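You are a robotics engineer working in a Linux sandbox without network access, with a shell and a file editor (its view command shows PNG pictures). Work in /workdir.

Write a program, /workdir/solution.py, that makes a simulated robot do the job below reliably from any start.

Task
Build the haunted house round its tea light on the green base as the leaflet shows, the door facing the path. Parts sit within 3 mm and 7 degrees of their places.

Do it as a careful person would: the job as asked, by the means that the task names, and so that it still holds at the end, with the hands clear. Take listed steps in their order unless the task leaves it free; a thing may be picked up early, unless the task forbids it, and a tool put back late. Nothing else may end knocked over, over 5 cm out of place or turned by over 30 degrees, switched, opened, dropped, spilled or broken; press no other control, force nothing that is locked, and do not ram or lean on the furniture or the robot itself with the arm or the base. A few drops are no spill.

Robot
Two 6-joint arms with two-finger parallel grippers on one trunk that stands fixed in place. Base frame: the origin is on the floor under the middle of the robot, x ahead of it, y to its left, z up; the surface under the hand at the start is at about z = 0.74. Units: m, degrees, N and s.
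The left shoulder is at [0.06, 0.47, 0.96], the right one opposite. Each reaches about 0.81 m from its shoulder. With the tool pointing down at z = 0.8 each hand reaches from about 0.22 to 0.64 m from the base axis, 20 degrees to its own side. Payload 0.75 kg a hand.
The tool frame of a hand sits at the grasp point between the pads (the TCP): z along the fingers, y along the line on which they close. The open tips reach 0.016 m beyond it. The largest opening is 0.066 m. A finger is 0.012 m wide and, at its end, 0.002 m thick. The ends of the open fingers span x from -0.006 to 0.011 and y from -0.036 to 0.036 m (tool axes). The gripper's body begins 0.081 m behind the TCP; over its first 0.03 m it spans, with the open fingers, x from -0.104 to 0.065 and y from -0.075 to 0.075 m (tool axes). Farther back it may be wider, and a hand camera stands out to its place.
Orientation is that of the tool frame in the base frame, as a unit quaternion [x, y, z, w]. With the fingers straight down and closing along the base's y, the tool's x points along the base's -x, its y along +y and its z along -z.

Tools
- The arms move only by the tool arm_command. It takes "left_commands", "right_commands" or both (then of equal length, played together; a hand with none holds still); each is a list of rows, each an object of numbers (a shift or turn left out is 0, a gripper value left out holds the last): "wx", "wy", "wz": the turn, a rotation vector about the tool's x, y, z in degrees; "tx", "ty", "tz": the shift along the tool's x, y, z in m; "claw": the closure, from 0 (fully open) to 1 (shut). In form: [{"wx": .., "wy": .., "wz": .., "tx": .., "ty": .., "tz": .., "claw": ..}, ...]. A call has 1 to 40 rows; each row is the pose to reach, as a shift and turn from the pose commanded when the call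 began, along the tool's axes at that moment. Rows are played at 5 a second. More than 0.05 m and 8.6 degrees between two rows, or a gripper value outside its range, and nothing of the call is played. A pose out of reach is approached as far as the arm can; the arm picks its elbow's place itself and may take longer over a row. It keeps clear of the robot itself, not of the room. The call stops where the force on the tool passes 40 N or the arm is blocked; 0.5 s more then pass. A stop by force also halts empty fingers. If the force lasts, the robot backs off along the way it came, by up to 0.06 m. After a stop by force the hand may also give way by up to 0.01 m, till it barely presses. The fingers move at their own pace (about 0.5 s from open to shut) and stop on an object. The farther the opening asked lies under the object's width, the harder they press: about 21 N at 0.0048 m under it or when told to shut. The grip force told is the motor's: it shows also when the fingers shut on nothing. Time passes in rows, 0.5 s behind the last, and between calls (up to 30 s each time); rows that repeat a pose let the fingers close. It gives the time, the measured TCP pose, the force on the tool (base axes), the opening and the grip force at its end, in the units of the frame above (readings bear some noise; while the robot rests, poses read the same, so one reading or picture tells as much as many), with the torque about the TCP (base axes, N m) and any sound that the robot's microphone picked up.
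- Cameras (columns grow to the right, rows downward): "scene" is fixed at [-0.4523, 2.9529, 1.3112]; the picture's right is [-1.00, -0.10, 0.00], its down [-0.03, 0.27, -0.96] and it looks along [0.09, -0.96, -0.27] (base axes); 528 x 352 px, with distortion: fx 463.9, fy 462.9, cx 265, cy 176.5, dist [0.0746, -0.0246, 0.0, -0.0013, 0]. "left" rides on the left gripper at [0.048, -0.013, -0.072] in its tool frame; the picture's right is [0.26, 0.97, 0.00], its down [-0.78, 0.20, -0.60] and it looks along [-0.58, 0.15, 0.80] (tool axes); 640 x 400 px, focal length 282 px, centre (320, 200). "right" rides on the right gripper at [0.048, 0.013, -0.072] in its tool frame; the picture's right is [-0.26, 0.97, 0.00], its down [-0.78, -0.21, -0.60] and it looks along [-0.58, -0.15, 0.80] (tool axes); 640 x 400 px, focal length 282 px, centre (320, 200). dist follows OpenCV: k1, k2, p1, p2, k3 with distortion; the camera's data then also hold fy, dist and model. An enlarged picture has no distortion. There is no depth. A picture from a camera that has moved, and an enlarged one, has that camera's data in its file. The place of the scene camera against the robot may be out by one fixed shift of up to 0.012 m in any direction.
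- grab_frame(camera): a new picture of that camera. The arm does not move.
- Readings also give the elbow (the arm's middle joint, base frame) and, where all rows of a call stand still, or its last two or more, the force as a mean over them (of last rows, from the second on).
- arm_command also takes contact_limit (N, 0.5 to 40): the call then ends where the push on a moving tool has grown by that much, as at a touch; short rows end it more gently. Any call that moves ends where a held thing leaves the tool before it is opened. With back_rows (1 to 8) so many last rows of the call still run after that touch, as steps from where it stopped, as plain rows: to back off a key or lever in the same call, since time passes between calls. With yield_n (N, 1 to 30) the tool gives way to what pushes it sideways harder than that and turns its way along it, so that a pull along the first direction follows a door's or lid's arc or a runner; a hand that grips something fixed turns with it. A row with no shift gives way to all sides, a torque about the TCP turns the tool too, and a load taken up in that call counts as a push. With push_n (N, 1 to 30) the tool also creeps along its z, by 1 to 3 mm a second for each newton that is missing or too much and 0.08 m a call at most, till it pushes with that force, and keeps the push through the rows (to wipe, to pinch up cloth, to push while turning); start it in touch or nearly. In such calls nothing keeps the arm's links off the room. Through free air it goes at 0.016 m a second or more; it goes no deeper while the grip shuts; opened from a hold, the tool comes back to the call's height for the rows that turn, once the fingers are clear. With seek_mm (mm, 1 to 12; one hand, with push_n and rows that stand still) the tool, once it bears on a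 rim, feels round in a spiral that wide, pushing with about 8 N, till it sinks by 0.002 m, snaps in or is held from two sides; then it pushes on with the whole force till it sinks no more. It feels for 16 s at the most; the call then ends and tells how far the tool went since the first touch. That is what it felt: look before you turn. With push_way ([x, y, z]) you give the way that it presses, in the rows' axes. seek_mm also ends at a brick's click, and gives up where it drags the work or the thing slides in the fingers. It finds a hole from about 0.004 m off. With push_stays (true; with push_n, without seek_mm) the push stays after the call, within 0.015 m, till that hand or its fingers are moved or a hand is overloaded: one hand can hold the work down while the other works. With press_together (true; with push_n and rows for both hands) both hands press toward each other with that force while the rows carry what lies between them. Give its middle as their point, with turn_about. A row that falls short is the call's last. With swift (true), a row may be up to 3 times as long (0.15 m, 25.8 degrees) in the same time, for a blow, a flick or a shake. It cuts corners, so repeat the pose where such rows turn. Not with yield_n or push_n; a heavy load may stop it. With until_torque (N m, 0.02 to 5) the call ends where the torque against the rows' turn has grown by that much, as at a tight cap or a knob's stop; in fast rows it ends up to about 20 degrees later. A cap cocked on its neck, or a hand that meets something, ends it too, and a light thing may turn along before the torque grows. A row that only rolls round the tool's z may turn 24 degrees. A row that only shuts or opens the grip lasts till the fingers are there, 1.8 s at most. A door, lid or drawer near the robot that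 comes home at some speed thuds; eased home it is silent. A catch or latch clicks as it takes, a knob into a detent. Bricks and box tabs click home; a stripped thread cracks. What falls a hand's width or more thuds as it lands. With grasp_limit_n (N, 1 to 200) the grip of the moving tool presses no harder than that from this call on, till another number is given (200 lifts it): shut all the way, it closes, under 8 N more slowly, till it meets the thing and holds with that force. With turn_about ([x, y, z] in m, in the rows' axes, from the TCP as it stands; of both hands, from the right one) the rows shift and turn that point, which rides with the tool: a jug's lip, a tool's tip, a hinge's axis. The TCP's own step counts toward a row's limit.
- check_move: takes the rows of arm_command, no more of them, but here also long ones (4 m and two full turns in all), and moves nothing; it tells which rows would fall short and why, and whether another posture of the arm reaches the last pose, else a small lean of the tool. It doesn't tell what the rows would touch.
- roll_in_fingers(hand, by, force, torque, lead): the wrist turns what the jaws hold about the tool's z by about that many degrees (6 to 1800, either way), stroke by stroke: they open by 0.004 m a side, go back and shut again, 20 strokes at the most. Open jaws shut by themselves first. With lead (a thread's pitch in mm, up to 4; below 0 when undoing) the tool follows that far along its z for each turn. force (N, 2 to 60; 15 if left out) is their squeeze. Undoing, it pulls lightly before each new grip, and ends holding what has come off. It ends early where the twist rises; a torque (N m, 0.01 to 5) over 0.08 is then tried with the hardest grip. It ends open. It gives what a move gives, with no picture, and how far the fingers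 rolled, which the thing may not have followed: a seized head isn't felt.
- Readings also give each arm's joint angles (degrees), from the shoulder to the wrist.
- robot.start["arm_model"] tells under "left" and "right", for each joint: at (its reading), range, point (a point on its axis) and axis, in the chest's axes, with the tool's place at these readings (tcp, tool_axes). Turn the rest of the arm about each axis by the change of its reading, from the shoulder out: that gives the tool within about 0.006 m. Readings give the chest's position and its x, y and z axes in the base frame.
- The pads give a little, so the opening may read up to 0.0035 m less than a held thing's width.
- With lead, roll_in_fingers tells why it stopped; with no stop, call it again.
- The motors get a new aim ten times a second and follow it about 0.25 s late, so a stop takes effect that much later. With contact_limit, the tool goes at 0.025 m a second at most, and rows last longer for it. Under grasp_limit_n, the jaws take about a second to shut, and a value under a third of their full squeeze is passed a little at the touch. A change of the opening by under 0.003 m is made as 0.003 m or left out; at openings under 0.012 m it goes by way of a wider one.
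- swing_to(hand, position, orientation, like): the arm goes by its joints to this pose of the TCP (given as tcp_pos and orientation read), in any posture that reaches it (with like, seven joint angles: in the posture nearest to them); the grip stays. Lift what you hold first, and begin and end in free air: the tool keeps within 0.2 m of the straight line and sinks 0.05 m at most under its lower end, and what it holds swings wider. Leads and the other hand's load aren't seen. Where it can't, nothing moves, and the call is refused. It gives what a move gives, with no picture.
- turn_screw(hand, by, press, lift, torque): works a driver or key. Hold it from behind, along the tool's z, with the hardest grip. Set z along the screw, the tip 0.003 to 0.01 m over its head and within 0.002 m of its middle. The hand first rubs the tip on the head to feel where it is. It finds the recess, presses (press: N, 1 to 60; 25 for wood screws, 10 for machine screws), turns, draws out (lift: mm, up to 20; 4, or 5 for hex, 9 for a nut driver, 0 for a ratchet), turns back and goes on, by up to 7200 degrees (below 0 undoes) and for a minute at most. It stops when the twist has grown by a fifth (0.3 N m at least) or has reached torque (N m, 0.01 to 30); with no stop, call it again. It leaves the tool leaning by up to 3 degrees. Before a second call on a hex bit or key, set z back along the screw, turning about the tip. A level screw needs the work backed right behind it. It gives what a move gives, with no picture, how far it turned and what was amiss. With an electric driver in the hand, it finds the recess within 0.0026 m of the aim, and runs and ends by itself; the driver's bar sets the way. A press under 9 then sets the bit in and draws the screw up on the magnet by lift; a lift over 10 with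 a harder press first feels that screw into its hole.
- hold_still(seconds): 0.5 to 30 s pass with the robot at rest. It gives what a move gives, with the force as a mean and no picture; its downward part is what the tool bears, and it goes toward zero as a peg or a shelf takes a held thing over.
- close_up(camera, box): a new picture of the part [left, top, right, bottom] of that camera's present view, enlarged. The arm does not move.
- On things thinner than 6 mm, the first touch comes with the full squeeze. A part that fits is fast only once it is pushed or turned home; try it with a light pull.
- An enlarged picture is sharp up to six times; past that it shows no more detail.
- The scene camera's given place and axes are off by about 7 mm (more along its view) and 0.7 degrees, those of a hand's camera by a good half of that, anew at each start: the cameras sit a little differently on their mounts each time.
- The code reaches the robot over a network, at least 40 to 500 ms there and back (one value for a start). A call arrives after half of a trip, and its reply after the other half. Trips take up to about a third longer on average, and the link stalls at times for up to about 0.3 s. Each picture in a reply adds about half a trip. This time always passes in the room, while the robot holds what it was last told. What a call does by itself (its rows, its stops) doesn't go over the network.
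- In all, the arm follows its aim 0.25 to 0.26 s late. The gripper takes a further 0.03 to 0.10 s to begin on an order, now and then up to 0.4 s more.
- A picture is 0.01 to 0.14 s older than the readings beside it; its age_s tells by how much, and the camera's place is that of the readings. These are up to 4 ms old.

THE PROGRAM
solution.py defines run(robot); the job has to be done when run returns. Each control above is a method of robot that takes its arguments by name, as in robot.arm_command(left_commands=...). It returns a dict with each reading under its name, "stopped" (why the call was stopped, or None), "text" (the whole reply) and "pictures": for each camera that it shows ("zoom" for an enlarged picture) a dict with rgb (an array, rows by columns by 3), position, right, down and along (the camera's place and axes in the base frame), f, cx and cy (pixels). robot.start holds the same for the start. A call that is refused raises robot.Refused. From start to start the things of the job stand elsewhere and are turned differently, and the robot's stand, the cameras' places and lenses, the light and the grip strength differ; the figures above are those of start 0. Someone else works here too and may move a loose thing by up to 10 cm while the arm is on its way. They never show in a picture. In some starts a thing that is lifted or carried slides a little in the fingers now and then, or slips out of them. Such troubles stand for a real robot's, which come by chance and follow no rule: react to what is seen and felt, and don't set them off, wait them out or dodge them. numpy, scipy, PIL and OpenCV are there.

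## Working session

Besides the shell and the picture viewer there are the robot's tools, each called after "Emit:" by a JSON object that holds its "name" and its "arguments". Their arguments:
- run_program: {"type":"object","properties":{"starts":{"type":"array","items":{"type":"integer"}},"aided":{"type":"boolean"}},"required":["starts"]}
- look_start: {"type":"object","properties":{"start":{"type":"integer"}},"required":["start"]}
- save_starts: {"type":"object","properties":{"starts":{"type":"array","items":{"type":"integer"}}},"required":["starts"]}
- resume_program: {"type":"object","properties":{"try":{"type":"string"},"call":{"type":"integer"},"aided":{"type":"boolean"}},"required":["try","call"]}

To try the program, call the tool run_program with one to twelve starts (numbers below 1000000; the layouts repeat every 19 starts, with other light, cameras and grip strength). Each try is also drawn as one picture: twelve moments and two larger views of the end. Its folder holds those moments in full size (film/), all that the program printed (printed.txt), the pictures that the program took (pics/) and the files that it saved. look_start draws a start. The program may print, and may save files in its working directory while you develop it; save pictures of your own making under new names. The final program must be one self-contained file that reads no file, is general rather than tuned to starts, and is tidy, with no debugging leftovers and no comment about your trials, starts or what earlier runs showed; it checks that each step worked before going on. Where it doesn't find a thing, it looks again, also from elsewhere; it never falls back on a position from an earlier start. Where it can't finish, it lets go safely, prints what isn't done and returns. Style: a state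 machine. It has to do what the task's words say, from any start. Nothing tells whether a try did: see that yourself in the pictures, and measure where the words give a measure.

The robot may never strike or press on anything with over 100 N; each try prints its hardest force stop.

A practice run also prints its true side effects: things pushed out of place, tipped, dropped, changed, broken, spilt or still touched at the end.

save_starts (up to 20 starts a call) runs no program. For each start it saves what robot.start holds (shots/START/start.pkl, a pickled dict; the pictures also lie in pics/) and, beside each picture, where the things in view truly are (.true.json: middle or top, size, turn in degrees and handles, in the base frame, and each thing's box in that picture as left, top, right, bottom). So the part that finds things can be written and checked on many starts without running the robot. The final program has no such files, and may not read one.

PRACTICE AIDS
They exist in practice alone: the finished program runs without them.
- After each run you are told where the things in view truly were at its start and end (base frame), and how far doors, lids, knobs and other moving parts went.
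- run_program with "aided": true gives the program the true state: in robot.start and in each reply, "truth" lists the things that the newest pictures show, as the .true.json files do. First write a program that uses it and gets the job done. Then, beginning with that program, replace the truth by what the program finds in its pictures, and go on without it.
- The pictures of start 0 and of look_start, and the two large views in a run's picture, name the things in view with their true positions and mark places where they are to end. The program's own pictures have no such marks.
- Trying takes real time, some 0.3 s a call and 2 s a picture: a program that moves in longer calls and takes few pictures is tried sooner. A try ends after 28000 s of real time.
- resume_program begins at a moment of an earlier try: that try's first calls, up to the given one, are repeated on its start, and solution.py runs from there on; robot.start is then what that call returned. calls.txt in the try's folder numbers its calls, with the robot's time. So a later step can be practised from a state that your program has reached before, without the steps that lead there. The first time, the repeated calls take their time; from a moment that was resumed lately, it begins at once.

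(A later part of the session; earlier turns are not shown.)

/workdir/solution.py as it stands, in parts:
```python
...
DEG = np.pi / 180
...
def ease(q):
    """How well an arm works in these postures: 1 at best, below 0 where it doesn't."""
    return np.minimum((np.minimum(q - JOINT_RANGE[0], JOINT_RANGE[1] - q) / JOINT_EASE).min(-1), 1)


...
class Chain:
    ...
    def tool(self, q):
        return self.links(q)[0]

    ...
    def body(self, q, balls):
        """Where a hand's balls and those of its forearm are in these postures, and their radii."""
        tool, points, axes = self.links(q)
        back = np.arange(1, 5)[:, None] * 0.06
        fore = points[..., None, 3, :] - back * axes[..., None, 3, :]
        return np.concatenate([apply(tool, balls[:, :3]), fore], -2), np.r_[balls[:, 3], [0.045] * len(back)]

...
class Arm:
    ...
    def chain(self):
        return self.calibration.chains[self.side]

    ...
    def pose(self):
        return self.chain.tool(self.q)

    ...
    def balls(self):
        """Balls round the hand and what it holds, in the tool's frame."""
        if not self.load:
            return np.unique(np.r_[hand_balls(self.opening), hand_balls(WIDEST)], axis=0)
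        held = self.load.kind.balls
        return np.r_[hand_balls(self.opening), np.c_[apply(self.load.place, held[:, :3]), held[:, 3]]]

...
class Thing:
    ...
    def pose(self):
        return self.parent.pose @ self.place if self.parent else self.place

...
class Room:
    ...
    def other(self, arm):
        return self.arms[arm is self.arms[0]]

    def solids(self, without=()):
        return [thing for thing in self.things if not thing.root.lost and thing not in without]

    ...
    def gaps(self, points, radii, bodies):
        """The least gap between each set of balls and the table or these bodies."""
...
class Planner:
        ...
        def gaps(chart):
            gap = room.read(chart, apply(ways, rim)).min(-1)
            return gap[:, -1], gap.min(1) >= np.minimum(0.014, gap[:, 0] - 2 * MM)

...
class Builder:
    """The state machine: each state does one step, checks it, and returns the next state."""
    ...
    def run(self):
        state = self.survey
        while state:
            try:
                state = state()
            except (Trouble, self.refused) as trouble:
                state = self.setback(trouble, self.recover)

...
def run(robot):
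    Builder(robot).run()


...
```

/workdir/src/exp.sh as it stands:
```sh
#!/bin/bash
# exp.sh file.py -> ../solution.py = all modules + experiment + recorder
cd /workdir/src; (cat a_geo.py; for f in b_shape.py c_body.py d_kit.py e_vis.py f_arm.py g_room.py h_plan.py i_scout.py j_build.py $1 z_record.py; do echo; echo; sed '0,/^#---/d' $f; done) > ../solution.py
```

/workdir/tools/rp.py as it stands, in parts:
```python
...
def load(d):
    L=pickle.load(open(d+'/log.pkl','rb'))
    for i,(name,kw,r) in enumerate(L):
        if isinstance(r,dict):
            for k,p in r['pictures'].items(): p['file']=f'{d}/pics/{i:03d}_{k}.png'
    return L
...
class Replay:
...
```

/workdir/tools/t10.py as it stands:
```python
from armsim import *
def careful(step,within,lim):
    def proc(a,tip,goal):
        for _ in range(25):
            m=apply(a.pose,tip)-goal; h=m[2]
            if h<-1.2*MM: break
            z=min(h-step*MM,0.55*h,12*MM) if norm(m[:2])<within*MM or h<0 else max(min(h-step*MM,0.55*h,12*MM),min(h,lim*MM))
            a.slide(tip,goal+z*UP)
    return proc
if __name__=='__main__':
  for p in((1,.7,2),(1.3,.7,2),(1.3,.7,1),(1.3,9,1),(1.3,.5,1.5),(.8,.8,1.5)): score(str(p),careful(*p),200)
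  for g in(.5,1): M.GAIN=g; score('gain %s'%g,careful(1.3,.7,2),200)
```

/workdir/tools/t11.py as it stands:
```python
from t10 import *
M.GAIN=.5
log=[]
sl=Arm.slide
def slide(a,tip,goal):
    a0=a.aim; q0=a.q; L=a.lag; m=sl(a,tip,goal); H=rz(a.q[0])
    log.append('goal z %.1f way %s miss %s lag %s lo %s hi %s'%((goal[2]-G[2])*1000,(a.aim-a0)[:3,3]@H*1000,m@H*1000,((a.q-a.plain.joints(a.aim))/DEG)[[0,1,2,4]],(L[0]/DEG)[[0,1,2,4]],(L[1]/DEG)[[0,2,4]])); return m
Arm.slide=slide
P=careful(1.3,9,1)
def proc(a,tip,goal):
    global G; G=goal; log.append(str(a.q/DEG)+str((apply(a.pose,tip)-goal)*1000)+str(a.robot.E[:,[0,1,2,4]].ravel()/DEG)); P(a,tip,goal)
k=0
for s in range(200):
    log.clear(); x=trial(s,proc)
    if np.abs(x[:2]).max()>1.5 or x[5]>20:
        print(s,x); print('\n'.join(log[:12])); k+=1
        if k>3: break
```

```bash
cd /workdir/tools; export OMP_NUM_THREADS=1; sed -e 's/from t10/from t13/; s/P=careful(1.3,9,1)/PAR["wz"]=1; P=careful(1.3,.8,1.5)/; s/np.abs(x\[:2\]).max()>1.5 or x\[5\]>20/x[5]>17/; s/log\[:12\]/log[:14]/; s/k>3/k>2/' t11.py > t14.py; python t14.py | cut -c1-150
```

```text
38 [ 0.36  0.05  0.21 -0.05 -1.38 26.  ]
[  41.     37.77   73.84  -13.39   52.56 -141.6 ][ 0.06 -0.67 11.85][-0.14  0.44 -0.11 -0.26  0.14  2.36  0.81  0.26]
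goal z 6.5 way [ 0.39  1.14 -7.2 ] miss [-0.66 -0.32 -0.4 ] lag [-0.02  0.67 -0.62  1.13] lo [-0.14  0.35 -0.05 -0.21] hi [0.14 0.75 0.21]
goal z 3.4 way [ 3.4   0.62 -0.03] miss [-1.39 -0.31 -1.87] lag [-0.07  0.51  0.55  0.54] lo [-0.14  0.51 -0.62  0.71] hi [0.14 0.18 1.13]
goal z 1.5 way [1.39 0.61 0.  ] miss [ 0.29 -0.34 -0.07] lag [-0.13  0.56  0.5   0.52] lo [-0.14  0.51 -0.25  0.54] hi [0.14 0.55 0.96]
goal z 0.1 way [ 0.51 -0.25 -1.63] miss [ 1.33 -0.06 -0.62] lag [-0.07  0.71  0.25  0.66] lo [-0.14  0.53 -0.28  0.52] hi [0.14 0.52 0.94]
goal z -0.5 way [-1.06  0.06  5.45] miss [ 1.31 -0.65  1.64] lag [-0.1   1.38 -0.23  0.72] lo [-0.14  0.62 -0.41  0.52] hi [0.14 0.39 0.94]
goal z 1.1 way [-0.31  0.35  3.92] miss [-0.32  0.24 -0.19] lag [-0.02  1.73 -0.1   0.69] lo [-0.14  0.62 -0.72  0.62] hi [0.14 0.08 1.04]
goal z -0.3 way [-1.41 -1.74  0.76] miss [-0.19  0.27  1.48] lag [ 0.16  2.06 -0.59  0.85] lo [-0.08  0.62 -0.72  0.66] hi [0.2  0.08 1.08]
goal z -0.2 way [ 0.19  0.03 -2.5 ] miss [-0.49  0.3   1.16] lag [ 0.16  1.82 -0.65  1.19] lo [-0.08  0.62 -0.72  0.66] hi [0.2  0.08 1.08]
goal z -0.3 way [ 0.23  1.5  -1.83] miss [0.32 1.42 1.33] lag [ 0.08  1.63 -0.65  1.13] lo [-0.08  0.62 -0.72  0.77] hi [0.2  0.08 1.19]
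goal z 1.0 way [ 0.95 -2.92  1.53] miss [ 0.49  0.61 -0.04] lag [ 0.34  1.61 -0.29  0.87] lo [ 0.    0.62 -0.72  0.74] hi [0.28 0.08 1.16]
goal z -0.3 way [-1.76  0.   -0.1 ] miss [0.44 0.69 0.99] lag [ 0.34  1.98 -0.92  1.15] lo [ 0.06  0.62 -0.9   0.74] hi [ 0.34 -0.1   1.16]
goal z 0.7 way [ 1.37 -0.11  1.  ] miss [0.29 0.47 0.04] lag [ 0.33  1.77 -0.34  0.82] lo [ 0.06  0.62 -0.92  0.74] hi [ 0.34 -0.12  1.16]
goal z -0.6 way [-1.29  0.13 -1.3 ] miss [-0.38  0.22  0.62] lag [ 0.29  1.92 -0.75  1.16] lo [ 0.06  0.62 -0.92  0.74] hi [ 0.34 -0.12  1.16]
47 [-0.08  0.87  0.07 -0.42 -1.4  22.  ]
[ 37.22  52.26  61.4   19.42  55.62 116.51][-0.47  1.27 15.32][-0.16  0.2  -0.06 -0.26  0.16  2.6   0.76  0.26]
goal z 8.4 way [ 3.34 -2.5  -1.44] miss [0.89 0.42 1.9 ] lag [ 0.17  0.14  0.8  -0.31] lo [-0.14  0.35 -0.05 -0.21] hi [0.14 0.75 0.21]
goal z 5.7 way [ 0.38  0.18 -4.98] miss [-0.31  0.    0.57] lag [ 0.11 -0.02  0.89  0.12] lo [-0.11  0.14 -0.   -0.31] hi [0.17 0.8  0.11]
goal z 3.4 way [ 0.58 -0.   -2.81] miss [0.2  0.02 0.56] lag [ 0.12 -0.13  1.    0.05] lo [-0.11 -0.02  0.09 -0.3 ] hi [0.17 0.89 0.12]
goal z 2.2 way [ 0.27 -0.03 -2.13] miss [ 1.17 -0.12  0.64] lag [ 0.11 -0.27  1.11 -0.17] lo [-0.11 -0.13  0.2  -0.33] hi [0.17 1.   0.09]
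goal z 1.5 way [-1.43  0.42  7.54] miss [0.05 0.11 0.9 ] lag [ 0.07  0.84  0.52 -0.34] lo [-0.11 -0.27  0.31 -0.46] hi [ 0.17  1.11 -0.04]
goal z 1.1 way [-0.05 -0.11 -4.69] miss [0.42 0.01 1.06] lag [ 0.08  0.4   0.48 -0.01] lo [-0.11 -0.27  0.31 -0.4 ] hi [0.17 1.11 0.02]
goal z 0.9 way [-0.42 -0.01  0.23] miss [-0.05 -0.17  0.6 ] lag [0.08 0.54 0.37 0.03] lo [-0.11 -0.27  0.31 -0.41] hi [0.17 1.11 0.01]
goal z 0.2 way [ 0.05  1.67 -0.97] miss [0.42 0.06 0.96] lag [-0.07  0.47  0.4  -0.02] lo [-0.11 -0.27  0.34 -0.39] hi [0.17 1.14 0.03]
goal z -0.2 way [-0.15 -0.66 -0.77] miss [0.63 0.1  1.11] lag [ 0.01  0.45  0.33 -0.01] lo [-0.11 -0.27  0.34 -0.42] hi [0.17 1.14 0.  ]
goal z -0.3 way [ 0.37 -1.    3.62] miss [ 0.66 -0.04  1.23] lag [ 0.09  0.74  0.52 -0.49] lo [-0.11 -0.27  0.33 -0.42] hi [ 0.17  1.13 -0.  ]
goal z -0.4 way [-0.19  0.94  1.76] miss [0.07 0.63 1.17] lag [ 0.05  0.95  0.47 -0.49] lo [-0.11 -0.27  0.33 -0.49] hi [ 0.17  1.13 -0.07]
goal z -0.5 way [ 0.2  -0.94 -5.89] miss [-0.12  0.78  0.97] lag [0.16 0.36 0.48 0.09] lo [-0.11 -0.27  0.33 -0.49] hi [ 0.17  1.13 -0.07]
goal z -0.9 way [-0.15 -0.78  0.76] miss [-0.3   0.56  1.16] lag [0.22 0.47 0.44 0.04] lo [-0.11 -0.27  0.33 -0.33] hi [0.17 1.13 0.09]
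48 [ 0.74  0.22  0.2   0.55 -1.61 20.  ]
[ 41.72  45.    73.91 -11.5   62.81 -78.42][-0.69 -1.21 15.29][-0.14  0.28 -0.07 -0.23  0.14  2.52  0.77  0.23]
goal z 8.4 way [-0.68  0.75 -5.35] miss [-2.43 -0.68  0.43] lag [0.05 0.29 0.07 0.54] lo [-0.14  0.35 -0.05 -0.21] hi [0.14 0.75 0.21]
goal z 4.9 way [ 5.43  1.59 -0.59] miss [ 0.17 -0.75 -0.11] lag [-0.13  0.24  0.93 -0.13] lo [-0.14  0.29  0.01  0.12] hi [0.14 0.81 0.54]
goal z 2.6 way [-2.17 -0.15 -4.87] miss [ 0.55 -0.47  0.6 ] lag [-0.09  0.3   0.09  0.54] lo [-0.14  0.24  0.13 -0.13] hi [0.14 0.93 0.29]
goal z 1.8 way [2.45 0.47 1.61] miss [0.25 0.17 0.98] lag [-0.07  0.1   0.95  0.04] lo [-0.14  0.27  0.09  0.12] hi [0.14 0.89 0.54]
goal z 1.4 way [ 0.02  0.13 -1.63] miss [0.31 0.45 0.45] lag [-0.06  0.07  0.84  0.23] lo [-0.14  0.1   0.15  0.04] hi [0.14 0.95 0.46]
goal z 0.6 way [ 0.22 -0.15 -1.3 ] miss [0.96 0.61 0.2 ] lag [-0.01  0.12  0.69  0.32] lo [-0.14  0.07  0.09  0.04] hi [0.14 0.89 0.46]
goal z 0.8 way [-1.5  -1.21  6.12] miss [-0.21  0.26 -0.21] lag [0.1  1.06 0.21 0.2 ] lo [-0.14  0.09 -0.01  0.04] hi [0.14 0.79 0.46]
goal z -0.7 way [-0.32  0.34 -4.69] miss [0.44 0.37 1.26] lag [0.06 0.63 0.04 0.6 ] lo [-0.14  0.09 -0.01  0.12] hi [0.14 0.79 0.54]
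goal z -0.7 way [-0.17 -0.67 -0.1 ] miss [ 0.49 -0.05  0.88] lag [ 0.1   0.72 -0.05  0.63] lo [-0.14  0.09 -0.01  0.18] hi [0.14 0.79 0.6 ]
goal z -1.2 way [-0.22  0.05 -0.44] miss [ 0.47 -0.47  1.09] lag [ 0.04  0.7  -0.07  0.61] lo [-0.14  0.09 -0.05  0.21] hi [0.14 0.75 0.63]
goal z -1.4 way [ 0.06  1.37 -0.77] miss [ 0.93 -0.38  1.  ] lag [-0.11  0.62 -0.03  0.48] lo [-0.14  0.09 -0.07  0.2 ] hi [0.14 0.73 0.62]
goal z -0.4 way [0.34 0.09 3.73] miss [ 0.66  0.48 -0.26] lag [-0.02  0.98  0.13  0.06] lo [-0.14  0.09 -0.07  0.13] hi [0.14 0.73 0.55]
goal z -1.9 way [-0.39 -1.98  1.43] miss [0.44 0.51 1.42] lag [ 0.2   1.19 -0.    0.09] lo [-0.08  0.09 -0.07  0.06] hi [0.2  0.73 0.48]
```

```bash
cd /workdir/tools; cat > replay.py <<'E'
"""replay(d, until) with the run's own solution.py; returns the module"""
from rp import *
import importlib.util
def module(d):
    spec=importlib.util.spec_from_file_location('sol',d+'/solution.py'); S=importlib.util.module_from_spec(spec); sys.modules['sol']=S; spec.loader.exec_module(S); return S
def replay(S,d,until=10**9):
    R=Replay(d,until); init=S.Builder.__init__
    def keep(s,r): init(s,r); S.B=s
    S.Builder.__init__=keep
    try: S.run(R)
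    except End as e: print('replay',e,R.i)
    return S.B
E
cat > t15.py <<'E'
from replay import *
d=sys.argv[1]; S=module(d); plain=S.Planner.route; DEG=S.DEG
def route(s,arm,start,goal):
    try: return plain(s,arm,start,goal)
    except S.Trouble:
        room=s.room; Q=np.linspace(start,goal,9)
        def who(q):
            P,r=arm.chain.body(q[None],arm.balls()); g={(b.kind.name if hasattr(b,'kind') else 'ARM'):room.gaps(P,r,[b])[0] for b in room.solids([arm.load])+[room.other(arm)]}
            k=min(g,key=g.get); return '%s %.0f'%(k,g[k]*1000)
        import traceback
        print(len(S._REC.log)-1,arm.side,[f.name for f in traceback.extract_stack() if f.name not in('wrapped',)][-4:-1],'load',arm.load and arm.load.kind.name,'start',start/DEG,'goal',goal/DEG,'ease',S.ease(start),S.ease(goal),'\n   ',[who(q) for q in Q],'z',arm.chain.tool(start)[:3,3],arm.chain.tool(goal)[:3,3],'other',room.other(arm).pose[:3,3]); raise
S.Planner.route=route
replay(S,d)
E
export OMP_NUM_THREADS=1; (python t15.py ../runs/020_start22 > /tmp/a.txt & python t15.py ../runs/020_start25 > /tmp/b.txt; wait); grep -v Setback /tmp/a.txt | head -50 | cut -c1-330; grep -v Setback /tmp/b.txt | cut -c1-330
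```

```text
icture
    data = self.robot.grab_frame(camera=self.side)['pictures'][self.side]
           ~~~~~~~~~~~~~~~~~~~~~^^^^^^^^^^^^^^^^^^
  File "/workdir/tools/../runs/020_start22/solution.py", line 2147, in call
    try: r = getattr(self.robot, name)(**kw)
             ~~~~~~~~~~~~~~~~~~~~~~~~~^^^^^^
  File "/workdir/tools/rp.py", line 28, in call
    return withrgb(r)
  File "/workdir/tools/rp.py", line 16, in withrgb
    r=dict(r); r['pictures']={k:dict(p,rgb=np.array(Image.open(p['file']).convert('RGB'))) for k,p in r['pictures'].items()}; return r
                                                    ~~~~~~~~~~^^^^^^^^^^^
    fp = builtins.open(filename, "rb")
FileNotFoundError: [Errno 2] No such file or directory: '../runs/020_start22/pics/004_left.png'

icture
    data = self.robot.grab_frame(camera=self.side)['pictures'][self.side]
           ~~~~~~~~~~~~~~~~~~~~~^^^^^^^^^^^^^^^^^^
  File "/workdir/tools/../runs/020_start25/solution.py", line 2147, in call
    try: r = getattr(self.robot, name)(**kw)
             ~~~~~~~~~~~~~~~~~~~~~~~~~^^^^^^
  File "/workdir/tools/rp.py", line 28, in call
    return withrgb(r)
  File "/workdir/tools/rp.py", line 16, in withrgb
    r=dict(r); r['pictures']={k:dict(p,rgb=np.array(Image.open(p['file']).convert('RGB'))) for k,p in r['pictures'].items()}; return r
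                                                    ~~~~~~~~~~^^^^^^^^^^^
    fp = builtins.open(filename, "rb")
FileNotFoundError: [Errno 2] No such file or directory: '../runs/020_start25/pics/004_left.png'
```

```bash
cd /workdir && wc -l src/*.py && cat src/build.sh && ls runs | tail -8 && df -h /workdir
```

```text
   128 src/a_geo.py
   146 src/b_shape.py
   134 src/c_body.py
   208 src/d_kit.py
   299 src/e_vis.py
   231 src/f_arm.py
   175 src/g_room.py
   341 src/h_plan.py
   173 src/i_scout.py
   298 src/j_build.py
    27 src/x_noise.py
    37 src/x_survey.py
    64 src/z_record.py
  2261 total
#!/bin/bash
# build.sh [dev]  -> ../solution.py
cd /workdir/src; (cat a_geo.py; for f in b_shape.py c_body.py d_kit.py e_vis.py f_arm.py g_room.py h_plan.py i_scout.py j_build.py ${1:+z_record.py}; do echo; echo; sed '0,/^#---/d' $f; done) > ../solution.py
019_start4
020_start22
020_start25
021_start3
021_start9
022_start9
023_start3
023_start9
Filesystem      Size  Used Avail Use% Mounted on
/dev/vda        252G  1.9G   80G   3% /
```

```bash
cd /workdir && cat src/f_arm.py
```

```text
from e_vis import *
#---
# ---------------------------------------------------------------- calibration

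class Calibration:
    """The errors of both arms, found from views of the base."""

    DOUBT = np.r_[np.radians([0.6, 0.6, 0.6, 1.2, 1.2, 3.5]), np.tile(np.repeat([3 * MM, 0.4 * DEG], 3), 2)]
    OWN = {'left': np.arange(18), 'right': np.arange(18, 36)}

    def __init__(self):
        self.forget()

    def forget(self):
        self.views = []                         # (side, joints, base as seen, covariance)
        self.adopt(np.zeros(36), None, None)

    def adopt(self, errors, base, cov):
        self.errors, self.base, self.cov = errors, base, cov
        self.chains = {side: Chain(side, errors[self.OWN[side]]) for side in SIDES}

    def rates(self, side, q, seen):
        """The base's pose by one view, its derivatives by the unknowns, and which these are."""
        chain = self.chains[side]
        tool, points, axes = chain.links(q)
        pose = tool @ chain.mount @ seen
        J = np.c_[motion(pose, points, axes), adjoint(inv(pose) @ tool), adjoint(inv(pose) @ chain.root)]
        return pose, np.c_[J, -np.eye(6)[:, [0, 1, 5]]], np.r_[self.OWN[side], 36:39]

    def add(self, picture, fit):
        """Takes in a view of the base, unless it disagrees with the others."""
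        before = self.errors, self.base, self.cov
        if not self.views:
            self.base = levelled(fit.pose)
        self.views.append((picture.side, picture.q, picture.inward @ fit.pose, fit.cov + picture.jitter(fit.pose)))
        agrees = self.solve() < 30
        if not agrees:
            self.views.pop()
            self.adopt(*before)
        return agrees

    def solve(self):
        """Fits all views together and returns the misfit of the last."""
        prior = np.r_[np.tile(self.DOUBT, 2) ** -2.0, 1, 1, 1]
        for _ in range(4):
            H, g = np.diag(prior), prior * np.r_[self.errors, 0, 0, 0]
            for side, q, seen, cov in self.views:
                pose, J, used = self.rates(side, q, seen)
                e, W = untwist(inv(self.base) @ pose), np.linalg.inv(cov)
                H[np.ix_(used, used)] += J.T @ W @ J
                g[used] += J.T @ W @ e
            step = -np.linalg.solve(H, g)
            self.adopt(self.errors + step[:36], self.base @ frame(rz(step[38]), (*step[36:38], 0)), np.linalg.inv(H))
        return e @ W @ e

    def worth(self, side, q):
        """How much a view of the base from this posture would tell."""
        chain = self.chains[side]
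        _, J, used = self.rates(side, q, inv(chain.tool(q) @ chain.mount) @ self.base)
        return np.linalg.slogdet(J @ self.cov[np.ix_(used, used)] @ J.T + spread(0.3, 0.07))[1]


# ---------------------------------------------------------------- an arm

GAIN=0.8
class Trouble(Exception):
    """A move ended early or can't be made."""


class Arm:
    """One arm. Its frames are true ones, but `aim`, the commanded one, is as the robot reckons."""

    # How far each joint stays beyond its aim while its angle rises and while it falls.
    LAG = np.radians([[-0.14, 0.35, -0.05, -0.15, -0.21, -0.16], [0.14, 2.4, 0.75, 0.15, 0.21, 0.16]])
    READ = [0, 1, 3, 4, 5, 6]
    berth = 0.03                                # room to be left round it

    def __init__(self, robot, side, calibration):
        self.robot, self.side, self.calibration, self.plain = robot, side, calibration, Chain(side)
        self.signs = np.array([-1, 1, 1, -1, 1, -1]) if side == 'left' else np.ones(6)
        self.note(robot.start)
        self.aim, self.lag = self.plain.tool(self.q), self.LAG
        self.skew = robot.start['pictures'][side]['position'] - (self.aim @ self.plain.mount)[:3, 3]
        self.opening, self.load, self.white = self.width, None, np.float32([185, 175, 165])

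    def note(self, reply):
        side = self.side
        read = frame(Rotation.from_quat(reply[side + '_orientation']).as_matrix(), reply[side + '_tcp_pos'])
        self.q = self.plain.sharpen(np.radians(reply[side + '_joint angles'])[self.READ] * self.signs, read)
        self.width = reply[side + '_width']

    @property
    def chain(self):
        return self.calibration.chains[self.side]

    @property
    def pose(self):
        return self.chain.tool(self.q)

    @property
    def shape(self):
        return self.shape_at(self.q)

    def shape_at(self, q):
        tool, points, _ = self.chain.links(q)
        return arm_shape(self.opening, apply(inv(tool), points[2]))

    def balls(self):
        """Balls round the hand and what it holds, in the tool's frame."""
        if not self.load:
            return np.unique(np.r_[hand_balls(self.opening), hand_balls(WIDEST)], axis=0)
        held = self.load.kind.balls
        return np.r_[hand_balls(self.opening), np.c_[apply(self.load.place, held[:, :3]), held[:, 3]]]

    def swing(self, posture):
        """Goes by the joints, which also makes the commanded pose a known one."""
        q, like = posture - self.LAG.mean(0), np.zeros(7)
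        self.aim, self.lag = self.plain.tool(q), self.LAG
        like[self.READ] = np.degrees(q) * self.signs
        self.note(self.robot.swing_to(hand=self.side, position=self.aim[:3, 3].tolist(), like=like.tolist(),
                                      orientation=Rotation.from_matrix(self.aim[:3, :3]).as_quat().tolist()))

    def play(self, aims, opening=None):
        """Commands these poses in turn; an opening of 0 grips, and leaves the fingers as they stop."""
        for first in range(0, len(aims), 40):
            part = aims[first:first + 40]
            values = (untwist(inv(self.aim) @ part) / np.r_[1, 1, 1, DEG, DEG, DEG]).round(7).tolist()
            rows = [dict(zip(('tx', 'ty', 'tz', 'wx', 'wy', 'wz'), v)) for v in values]
            if opening is not None:
                rows = [dict(row, claw=float(np.clip(1 - opening / WIDEST, 0, 1))) for row in rows]
            reply = self.robot.arm_command(**{self.side + '_commands': rows})
            self.note(reply)
            self.aim = part[-1]
            if opening is not None:
                self.opening = opening or self.width + MM
            if reply['stopped'] or np.abs(self.q - self.plain.joints(self.aim)).max() > 8 * DEG:
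                self.swing(self.q)
                raise Trouble(reply['stopped'] or 'the arm fell short')
            if self.load and not self.holds():
                raise Trouble(f'the {self.load.kind.name} has slipped out')

    def holds(self):
        return self.width > max(1.5 * MM, 0.5 * self.opening - MM)

    def grip(self, opening):
        self.play(self.aim[None], opening)

    def relax(self):
        """Aims where the arm is, so that it presses on nothing."""
        self.play(self.plain.tool(np.linspace(self.plain.joints(self.aim), self.q - self.lag.mean(0), 3)[1:]))

    def travel(self, route, pace=0.04, opening=None):
        """Goes through these postures, straight in the joints, aiming off by their lag."""
        corners, q = [self.plain.joints(self.aim)], self.q
        for goal in route:
            lag = np.where(np.abs(goal - q) < 0.1 * DEG, np.clip(q - corners[-1], *self.LAG), np.where(goal > q, *self.LAG))
            corners += [q - lag, goal - lag]
            q = goal
        dense = np.concatenate([np.linspace(a, b, 30) for a, b in zip(corners, corners[1:])])
        frames = self.plain.tool(dense)
        moves = untwist(inv(frames[:-1]) @ frames[1:])
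        gone = np.r_[0, np.cumsum(np.maximum(norm(moves[:, :3]) / pace, norm(moves[:, 3:]) / (3.3 * pace)) + 1e-9)]
        rows = np.arange(1, np.ceil(gone[-1]) + 3)
        speed = np.minimum(np.minimum(rows, rows[::-1]), 3)
        at = np.r_[np.cumsum(speed) / speed.sum(), 1] * gone[-1]
        self.lag = self.LAG
        self.play(self.plain.tool(np.array([np.interp(at, gone, joint) for joint in dense.T]).T), opening)

    def shift_for(self, tip, goal):
        """The shift of the aim that is likeliest to bring a point of the tool to the goal, given
        the joints' slack, and that the arm strays the more the farther its aim is shifted."""
        best = goal - apply(self.pose, tip)
        aimed = self.plain.joints(shift(best) @ self.aim)
        tool, points, axes = self.plain.links(aimed)
        per_shift = np.linalg.solve(motion(shift(tool[:3, 3]), points, axes), np.eye(6)[:, :3]).T
        offset, near, heading = aimed - best @ per_shift, np.clip(self.q, *(aimed + self.lag)), rz(aimed[0]).T
        tool, points, axes = self.chain.links(near)
        at = apply(tool, tip)
        for span in (1, 0.25, 0.06):
            ways = best + span * MM * grid(*[np.linspace(-a, a, 11) for a in (10, 4, 25)]) @ heading
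            strays = np.sqrt((0.3 * MM + 0.3 * np.minimum(norm(ways), 8 * MM)) * MM)
            q = offset + (ways + strays[:, None] * np.r_[heading, -heading][:, None]) @ per_shift
            miss = at + (np.clip(self.q, q + self.lag[0], q + self.lag[1]) - near) @ np.cross(axes, at - points) - goal
            best = ways[((miss ** 2 @ [1, 1, 0.4]).mean(0) + 0.01 * MM * norm(ways)).argmin()]
        return best

    def push(self, way, rows):
        """Shifts the aim without turning it, which is the arm's quietest way to move."""
        self.play(shift(np.linspace(0, way, rows + 1)[1:]) @ self.aim)

    def slide(self, tip, goal):
        """Brings a point of the tool to the goal, learns the joints' lag on the way, and tells the miss."""
        way, before = self.shift_for(tip, goal), self.q
        self.push(way, int(max(norm(goal - apply(self.pose, tip)) / (5 * MM), norm(way) / 0.04)) + 1)
        lag, moved = self.q - self.plain.joints(self.aim), self.q - before
        edge = np.where(moved > 0, *self.lag)
        self.lag = self.lag + np.where(np.abs(moved) > 0.08 * DEG, GAIN * (lag - edge), 0)
        self.lag = self.lag + lag - np.clip(lag, *self.lag)
        return apply(self.pose, tip) - goal

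    def home_in(self, tip, goal, within):
        """Comes down to the goal in ever smaller steps, till the point is that close over it."""
        for _ in range(12):
            miss = apply(self.pose, tip) - goal
            if norm(miss[:2]) < within and abs(miss[2]) < 1.2 * MM:
                break
            self.slide(tip, goal + max(min(0.45 * miss[2] - MM, 10 * MM), 0) * UP)

    def view(self, q=None):
        return View(self.chain.tool(self.q if q is None else q), self.chain.mount, finger_shape(self.opening))

    def picture(self, points=None, border=0.0):
        """A new picture, enlarged to these points with a border round them."""
        zoom, view = 1, self.view()
        if points is not None:
            uv = view.project(points)
            pad = border * view.scale(points.mean(0))
            low, high = np.clip([uv.min(0) - pad, uv.max(0) + pad], 0, view.size)
            zoom = min((view.size / np.maximum(high - low, 1)).min(), 5)
        if zoom < 1.2:
            data = self.robot.grab_frame(camera=self.side)['pictures'][self.side]
        else:
            half = view.size / zoom / 2
            middle = np.clip((low + high) / 2, half, view.size - half)
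            box = np.r_[middle - half, middle + half].round().astype(int).tolist()
            data = self.robot.close_up(camera=self.side, box=box)['pictures']['zoom']
        u, _, vt = np.linalg.svd(np.c_[data['right'], data['down'], data['along']])
        q = self.plain.sharpen(self.q, frame(u @ vt, data['position'] - self.skew) @ inv(self.plain.mount))
        picture = Picture(data, self.side, q, self.chain.tool(q), self.chain.mount, view.fingers, self.white)
        self.white = picture.white
        return picture
```

```bash
cd /workdir && cat src/j_build.py
```

```text
from i_scout import *
#---
# ---------------------------------------------------------------- the job

class Builder:
    """The state machine: each state does one step, checks it, and returns the next state."""

    PATIENCE = 12                               # setbacks borne before the next part sits
    NUDGES = np.array([(0, 0), (0, 0), (1, 0), (-1, 0), (0, 1), (0, -1)]) * 0.9 * MM

    def __init__(self, robot):
        self.refused, self.calibration = robot.Refused, Calibration()
        self.room = Room([Arm(robot, side, self.calibration) for side in SIDES])
        self.planner = Planner(self.room)
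        self.scout = Scout(self.room, self.planner)
        self.pictures = []                      # wide ones, not yet searched
        self.chores = None                      # the moves that make the site ready, once planned
        self.move, self.setbacks, self.ending = Move(), 0, False

    def run(self):
        state = self.survey
        while state:
            try:
                state = state()
            except (Trouble, self.refused) as trouble:
                state = self.setback(trouble, self.recover)

    def setback(self, reason, state):
        print(f'Setback: {reason}')
        self.setbacks += 1
        if self.setbacks > self.PATIENCE + 4:
            return self.report
        return self.give_up if self.setbacks > self.PATIENCE and not self.ending else state

    # ---- getting to know the table

    def survey(self):
        """Takes wide pictures of the whole table."""
        self.calibration.forget()
        self.pictures = []
        for thing in self.room.things:
            thing.lost = thing.parent is None
        for arm in self.room.arms:
            arm.swing(overviews(arm)[0])
        for arm in self.room.arms:
            for posture in overviews(arm)[::-1]:
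                arm.travel([posture])
                self.pictures.append(self.scout.look(arm))
        return self.find_base

    def find_base(self):
        base = self.room.base
        for pictures in itertools.chain([self.pictures], self.scout.sweep(self.room.cells.mean(0))):
            fits = [self.scout.match(picture, base, at, BASE.rests, 0.06, (20, 4, 20, 4)) for picture in pictures
                    for at in picture.hints(BASE.shape, BASE.colours, self.room.cells)]
            fit = max(fits, key=lambda fit: fit.worth, default=None)
            if fit and fit.worth > 4:
                base.put(levelled(fit.pose))
                return self.calibrate
        return self.give_up

    def calibrate(self):
        """Finds the arms' errors from views of the base."""
        for picture in self.pictures:
            self.scout.study(self.calibration, picture)
        if not all(self.scout.calibrate(self.calibration, arm) for arm in self.room.arms):
            return self.setback('the views of the base disagree', self.survey)
        for picture in self.pictures:
            chain = self.calibration.chains[picture.side]
            picture.put(chain.tool(picture.q), chain.mount)
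        return self.search

    def search(self):
        """Looks for all that is lost."""
        room, lost = self.room, [thing for thing in self.room.things if thing.lost]
        near = next((thing.pose[:3, 3] for thing in lost if thing.place is not None), room.cells.mean(0))
        first, self.pictures, self.scout.refuted = [self.pictures] * bool(self.pictures), [], []
        if self.chores:
            self.chores = None
        for pictures in itertools.chain(first, self.scout.sweep(near)):
            for thing in lost:
                if thing.lost:
                    self.scout.seek(thing, pictures)
            room.chart(pictures)
            if not any(thing.lost for thing in lost):
                return self.choose
        return self.give_up

    # ---- moving a thing

    def choose(self):
        """Decides what to move next."""
        room, planner = self.room, self.planner
        if any(thing.lost for thing in room.things):
            return self.search
        if any(arm.load for arm in room.arms):
            return self.carry
        if not room.steps_left():
            return self.inspect
        fresh = self.chores is None
        if fresh:
            self.chores = planner.arrangement()
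        seats = room.steps_left()[0]
        self.move = self.chores[0] if self.chores else planner.next_move(seats) or planner.detour(seats)
        if self.move.cost >= HOPEFUL and not fresh:
            self.chores = None
            return self.choose
        return self.approach if self.move else self.give_up

    def approach(self):
        """Brings the hand over the thing and looks whether that is still where it was."""
        move, planner = self.move, self.planner
        arm, root, before = move.arm, move.thing.root, move.pick
        planner.watch(move)
        planner.go(arm, planner.hover(move))
        if not self.scout.refit(root, self.scout.look(arm, root.points(), 0.03)):
            root.lose()
            return self.setback(f'the {root.kind.name} is not where it was', self.search)
        moved = untwist(inv(before) @ move.pick)
        if norm(moved[:3]) > 6 * MM or norm(moved[3:]) > 8 * DEG:
            self.chores = None if self.chores else self.chores
            return self.setback(f'the {root.kind.name} has moved', self.choose)
        return self.grasp

    def grasp(self):
        move = self.move
        arm, thing, goal = move.arm, move.thing, move.pick
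        arm.grip(move.opening)
        self.planner.go(arm, arm.chain.joints(raised(goal, 12 * MM)))
        arm.home_in(PAD, apply(goal, PAD), min(MM, (move.opening - move.width) / 6))
        if norm(apply(arm.pose, PAD) - apply(goal, PAD)) < 4 * MM:
            arm.grip(0)
            if max(move.width - 4 * MM, 1.5 * MM) < arm.width < move.width + 2.5 * MM:
                self.take(move)
                return self.drag if thing is self.room.base else self.carry
            if arm.width < 1.5 * MM and self.setbacks > 1:
                thing.lose()
            arm.grip(move.opening)
        self.withdraw(arm)
        return self.setback(f'the {thing.kind.name} was not gripped well', self.choose)

    def take(self, move):
        """Notes how the hand holds the thing, which the pads have centred and lined up."""
        arm, thing = move.arm, move.thing
        slip = untwist(inv(shift(PAD)) @ inv(arm.pose) @ move.pick @ shift(PAD)) * [1, 0, 1, 0, 1, 0]
        thing.put(arm.pose @ shift(PAD) @ twist(slip) @ inv(move.grip @ shift(PAD)), arm)
        arm.load = thing

    def drag(self):
        """Slides the base over the table."""
        move = self.move
        move.arm.travel(move.arm.chain.joints(move.way[1:] @ inv(move.thing.place)), 0.009)
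        move.arm.relax()
        return self.release

    def carry(self):
        """Brings the held part over its seat, or else over one that this hold allows."""
        planner, arm = self.planner, self.move.arm
        slack = max(self.move.opening - self.move.width, planner.TIGHT)
        wanted = [] if self.ending else [[self.move.seat], self.room.steps_left()[0]]
        for seats in itertools.chain(wanted, map(planner.stops, [arm.load])):
            move = planner.onward(arm, seats, slack) or planner.onward(arm, seats, planner.TIGHT)
            if move:
                break
        else:
            raise Trouble(f'there is no place for the {arm.load.kind.name}')
        move.thing.place, move.turn, self.move = move.thing.place @ move.turn, np.eye(4), move
        planner.rise(arm)
        planner.watch(move)
        planner.go(arm, arm.chain.joints(raised(move.seat.pose @ move.grip, move.seat.entry + 0.03)))
        return self.aim

    def aim(self):
        """Measures the part against its seat."""
        move, used = self.move, []
        for _ in range(3):
            part_seen, seat_seen = self.scout.sight(move)
            if part_seen and seat_seen:
                return self.insert if self.planner.onward(move.arm, [move.seat], self.planner.TIGHT) else self.carry
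            used.append(self.room.other(move.arm).view().eye)
            self.planner.watch(move, used)
        if seat_seen:
            return self.insert
        move.seat.support.root.lose()
        return self.setback(f'the {move.seat.support.kind.name} is not where it was', self.search)

    def insert(self):
        """Lowers the part into its seat and feels whether it goes all the way."""
        arm, thing, seat = self.move.arm, self.move.thing, self.move.seat
        tip, goal = thing.place[:3, 3], seat.pose[:3, 3] + np.r_[self.NUDGES[self.setbacks % len(self.NUDGES)], 0]

        def height():
            return apply(arm.pose, tip)[2] - goal[2]

        arm.travel(arm.chain.joints(raised(seat.pose @ inv(thing.place), seat.entry + np.array([24, 14]) * MM)), 0.008)
        arm.home_in(tip, goal + (seat.entry + 2.5 * MM) * UP, 0.45 * MM)
        pressed = 0.0
        while height() > 1.2 * MM and pressed < 12 * MM:
            before, step = height(), min(height() + 3 * MM, 17 * MM)
            if before < seat.entry - 8 * MM and before > 14 * MM:
                arm.slide(tip, np.r_[goal[:2], goal[2] + before - step])
            else:
                arm.push(-step * UP, int(step / (3 * MM)) + 1)
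            pressed = max(pressed + step - (before - height()), 0)
        seated = height() < 2 * MM
        arm.push(pressed * UP, 2)
        if seated:
            return self.release
        self.planner.rise(arm, 0.02)
        return self.setback(f'the {thing.kind.name} did not go in', self.carry)

    def release(self):
        move = self.move
        arm, thing = move.arm, move.thing
        if thing is self.room.base:
            thing.put(levelled(thing.pose))
        else:
            thing.settle(move.seat)
        arm.load = None
        arm.grip(move.opening)
        self.withdraw(arm)
        if self.chores and thing is self.chores[0].thing:
            self.chores.pop(0)
        return self.give_up if self.ending else self.check

    def withdraw(self, arm):
        self.planner.rise(arm, 0.02)
        arm.grip(WIDEST)

    def check(self):
        """Looks whether the thing has stayed where it was put."""
        scout, arm, thing = self.scout, self.move.arm, self.move.thing
        if not thing.parent:
            if not scout.refit(thing, scout.look(arm, thing.points(), 0.03)):
                thing.lose()
            return self.choose
        points = np.r_[thing.points(), thing.parent.points()]
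        pictures = [scout.look(arm), scout.look(self.room.other(arm), points, 0.012)]
        for more in (2, 1, 0):
            (seen, pose, sits), = scout.gauge([thing], pictures)
            if seen and sits:
                self.setbacks *= thing in self.room.spare(thing.kind)
                return self.choose
            if more:
                pictures.append(scout.close_look(points, [thing, thing.parent], [picture.eye for picture in pictures]))
        if seen:
            thing.put(pose)
        else:
            thing.lose()
        return self.setback(f'the {thing.kind.name} does not sit well', self.choose)

    # ---- the end, and trouble

    def inspect(self):
        """Looks the whole house over from two sides."""
        room, scout = self.room, self.scout
        house, pictures = room.stack(room.base), []
        points = np.vstack([thing.points(8) for thing in house])
        for _ in range(2):
            pictures.append(scout.close_look(points, house, [picture.eye for picture in pictures]))
        for part, (seen, pose, sits) in zip(house[1:], scout.gauge(house[1:], pictures)):
            if seen and not sits and room.stack(part) == [part] and part.kind in (CHIMNEY, BAT, TREE, STONE):
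                part.put(pose)
                return self.setback(f'the {part.kind.name} has shifted', self.choose)
        return self.park

    def recover(self):
        """Frees the arms after a move that went wrong."""
        for arm in self.room.arms:
            if arm.load and (arm.load is self.room.base or not arm.holds()):
                arm.load.lose()
                arm.load, opening = None, arm.opening + self.planner.TIGHT
                arm.grip(min(opening, WIDEST))
            self.planner.rise(arm, 0.02)
            if not arm.load:
                arm.grip(WIDEST)
        if self.ending:
            return self.give_up
        return self.choose if self.calibration.views else self.survey

    def give_up(self):
        """Sets down what a hand still holds."""
        self.ending = True
        return self.carry if any(arm.load for arm in self.room.arms) else self.park

    def park(self):
        self.ending = True
        for arm in self.room.arms:
            self.planner.go(arm, overviews(arm)[0])
        return self.report

    def report(self):
        missing = [seat.kind.name for step in self.room.steps_left() for seat in step]
        print('Not done: ' + ', '.join(missing) + '.' if missing else 'The house is built.')


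def run(robot):
    Builder(robot).run()
```

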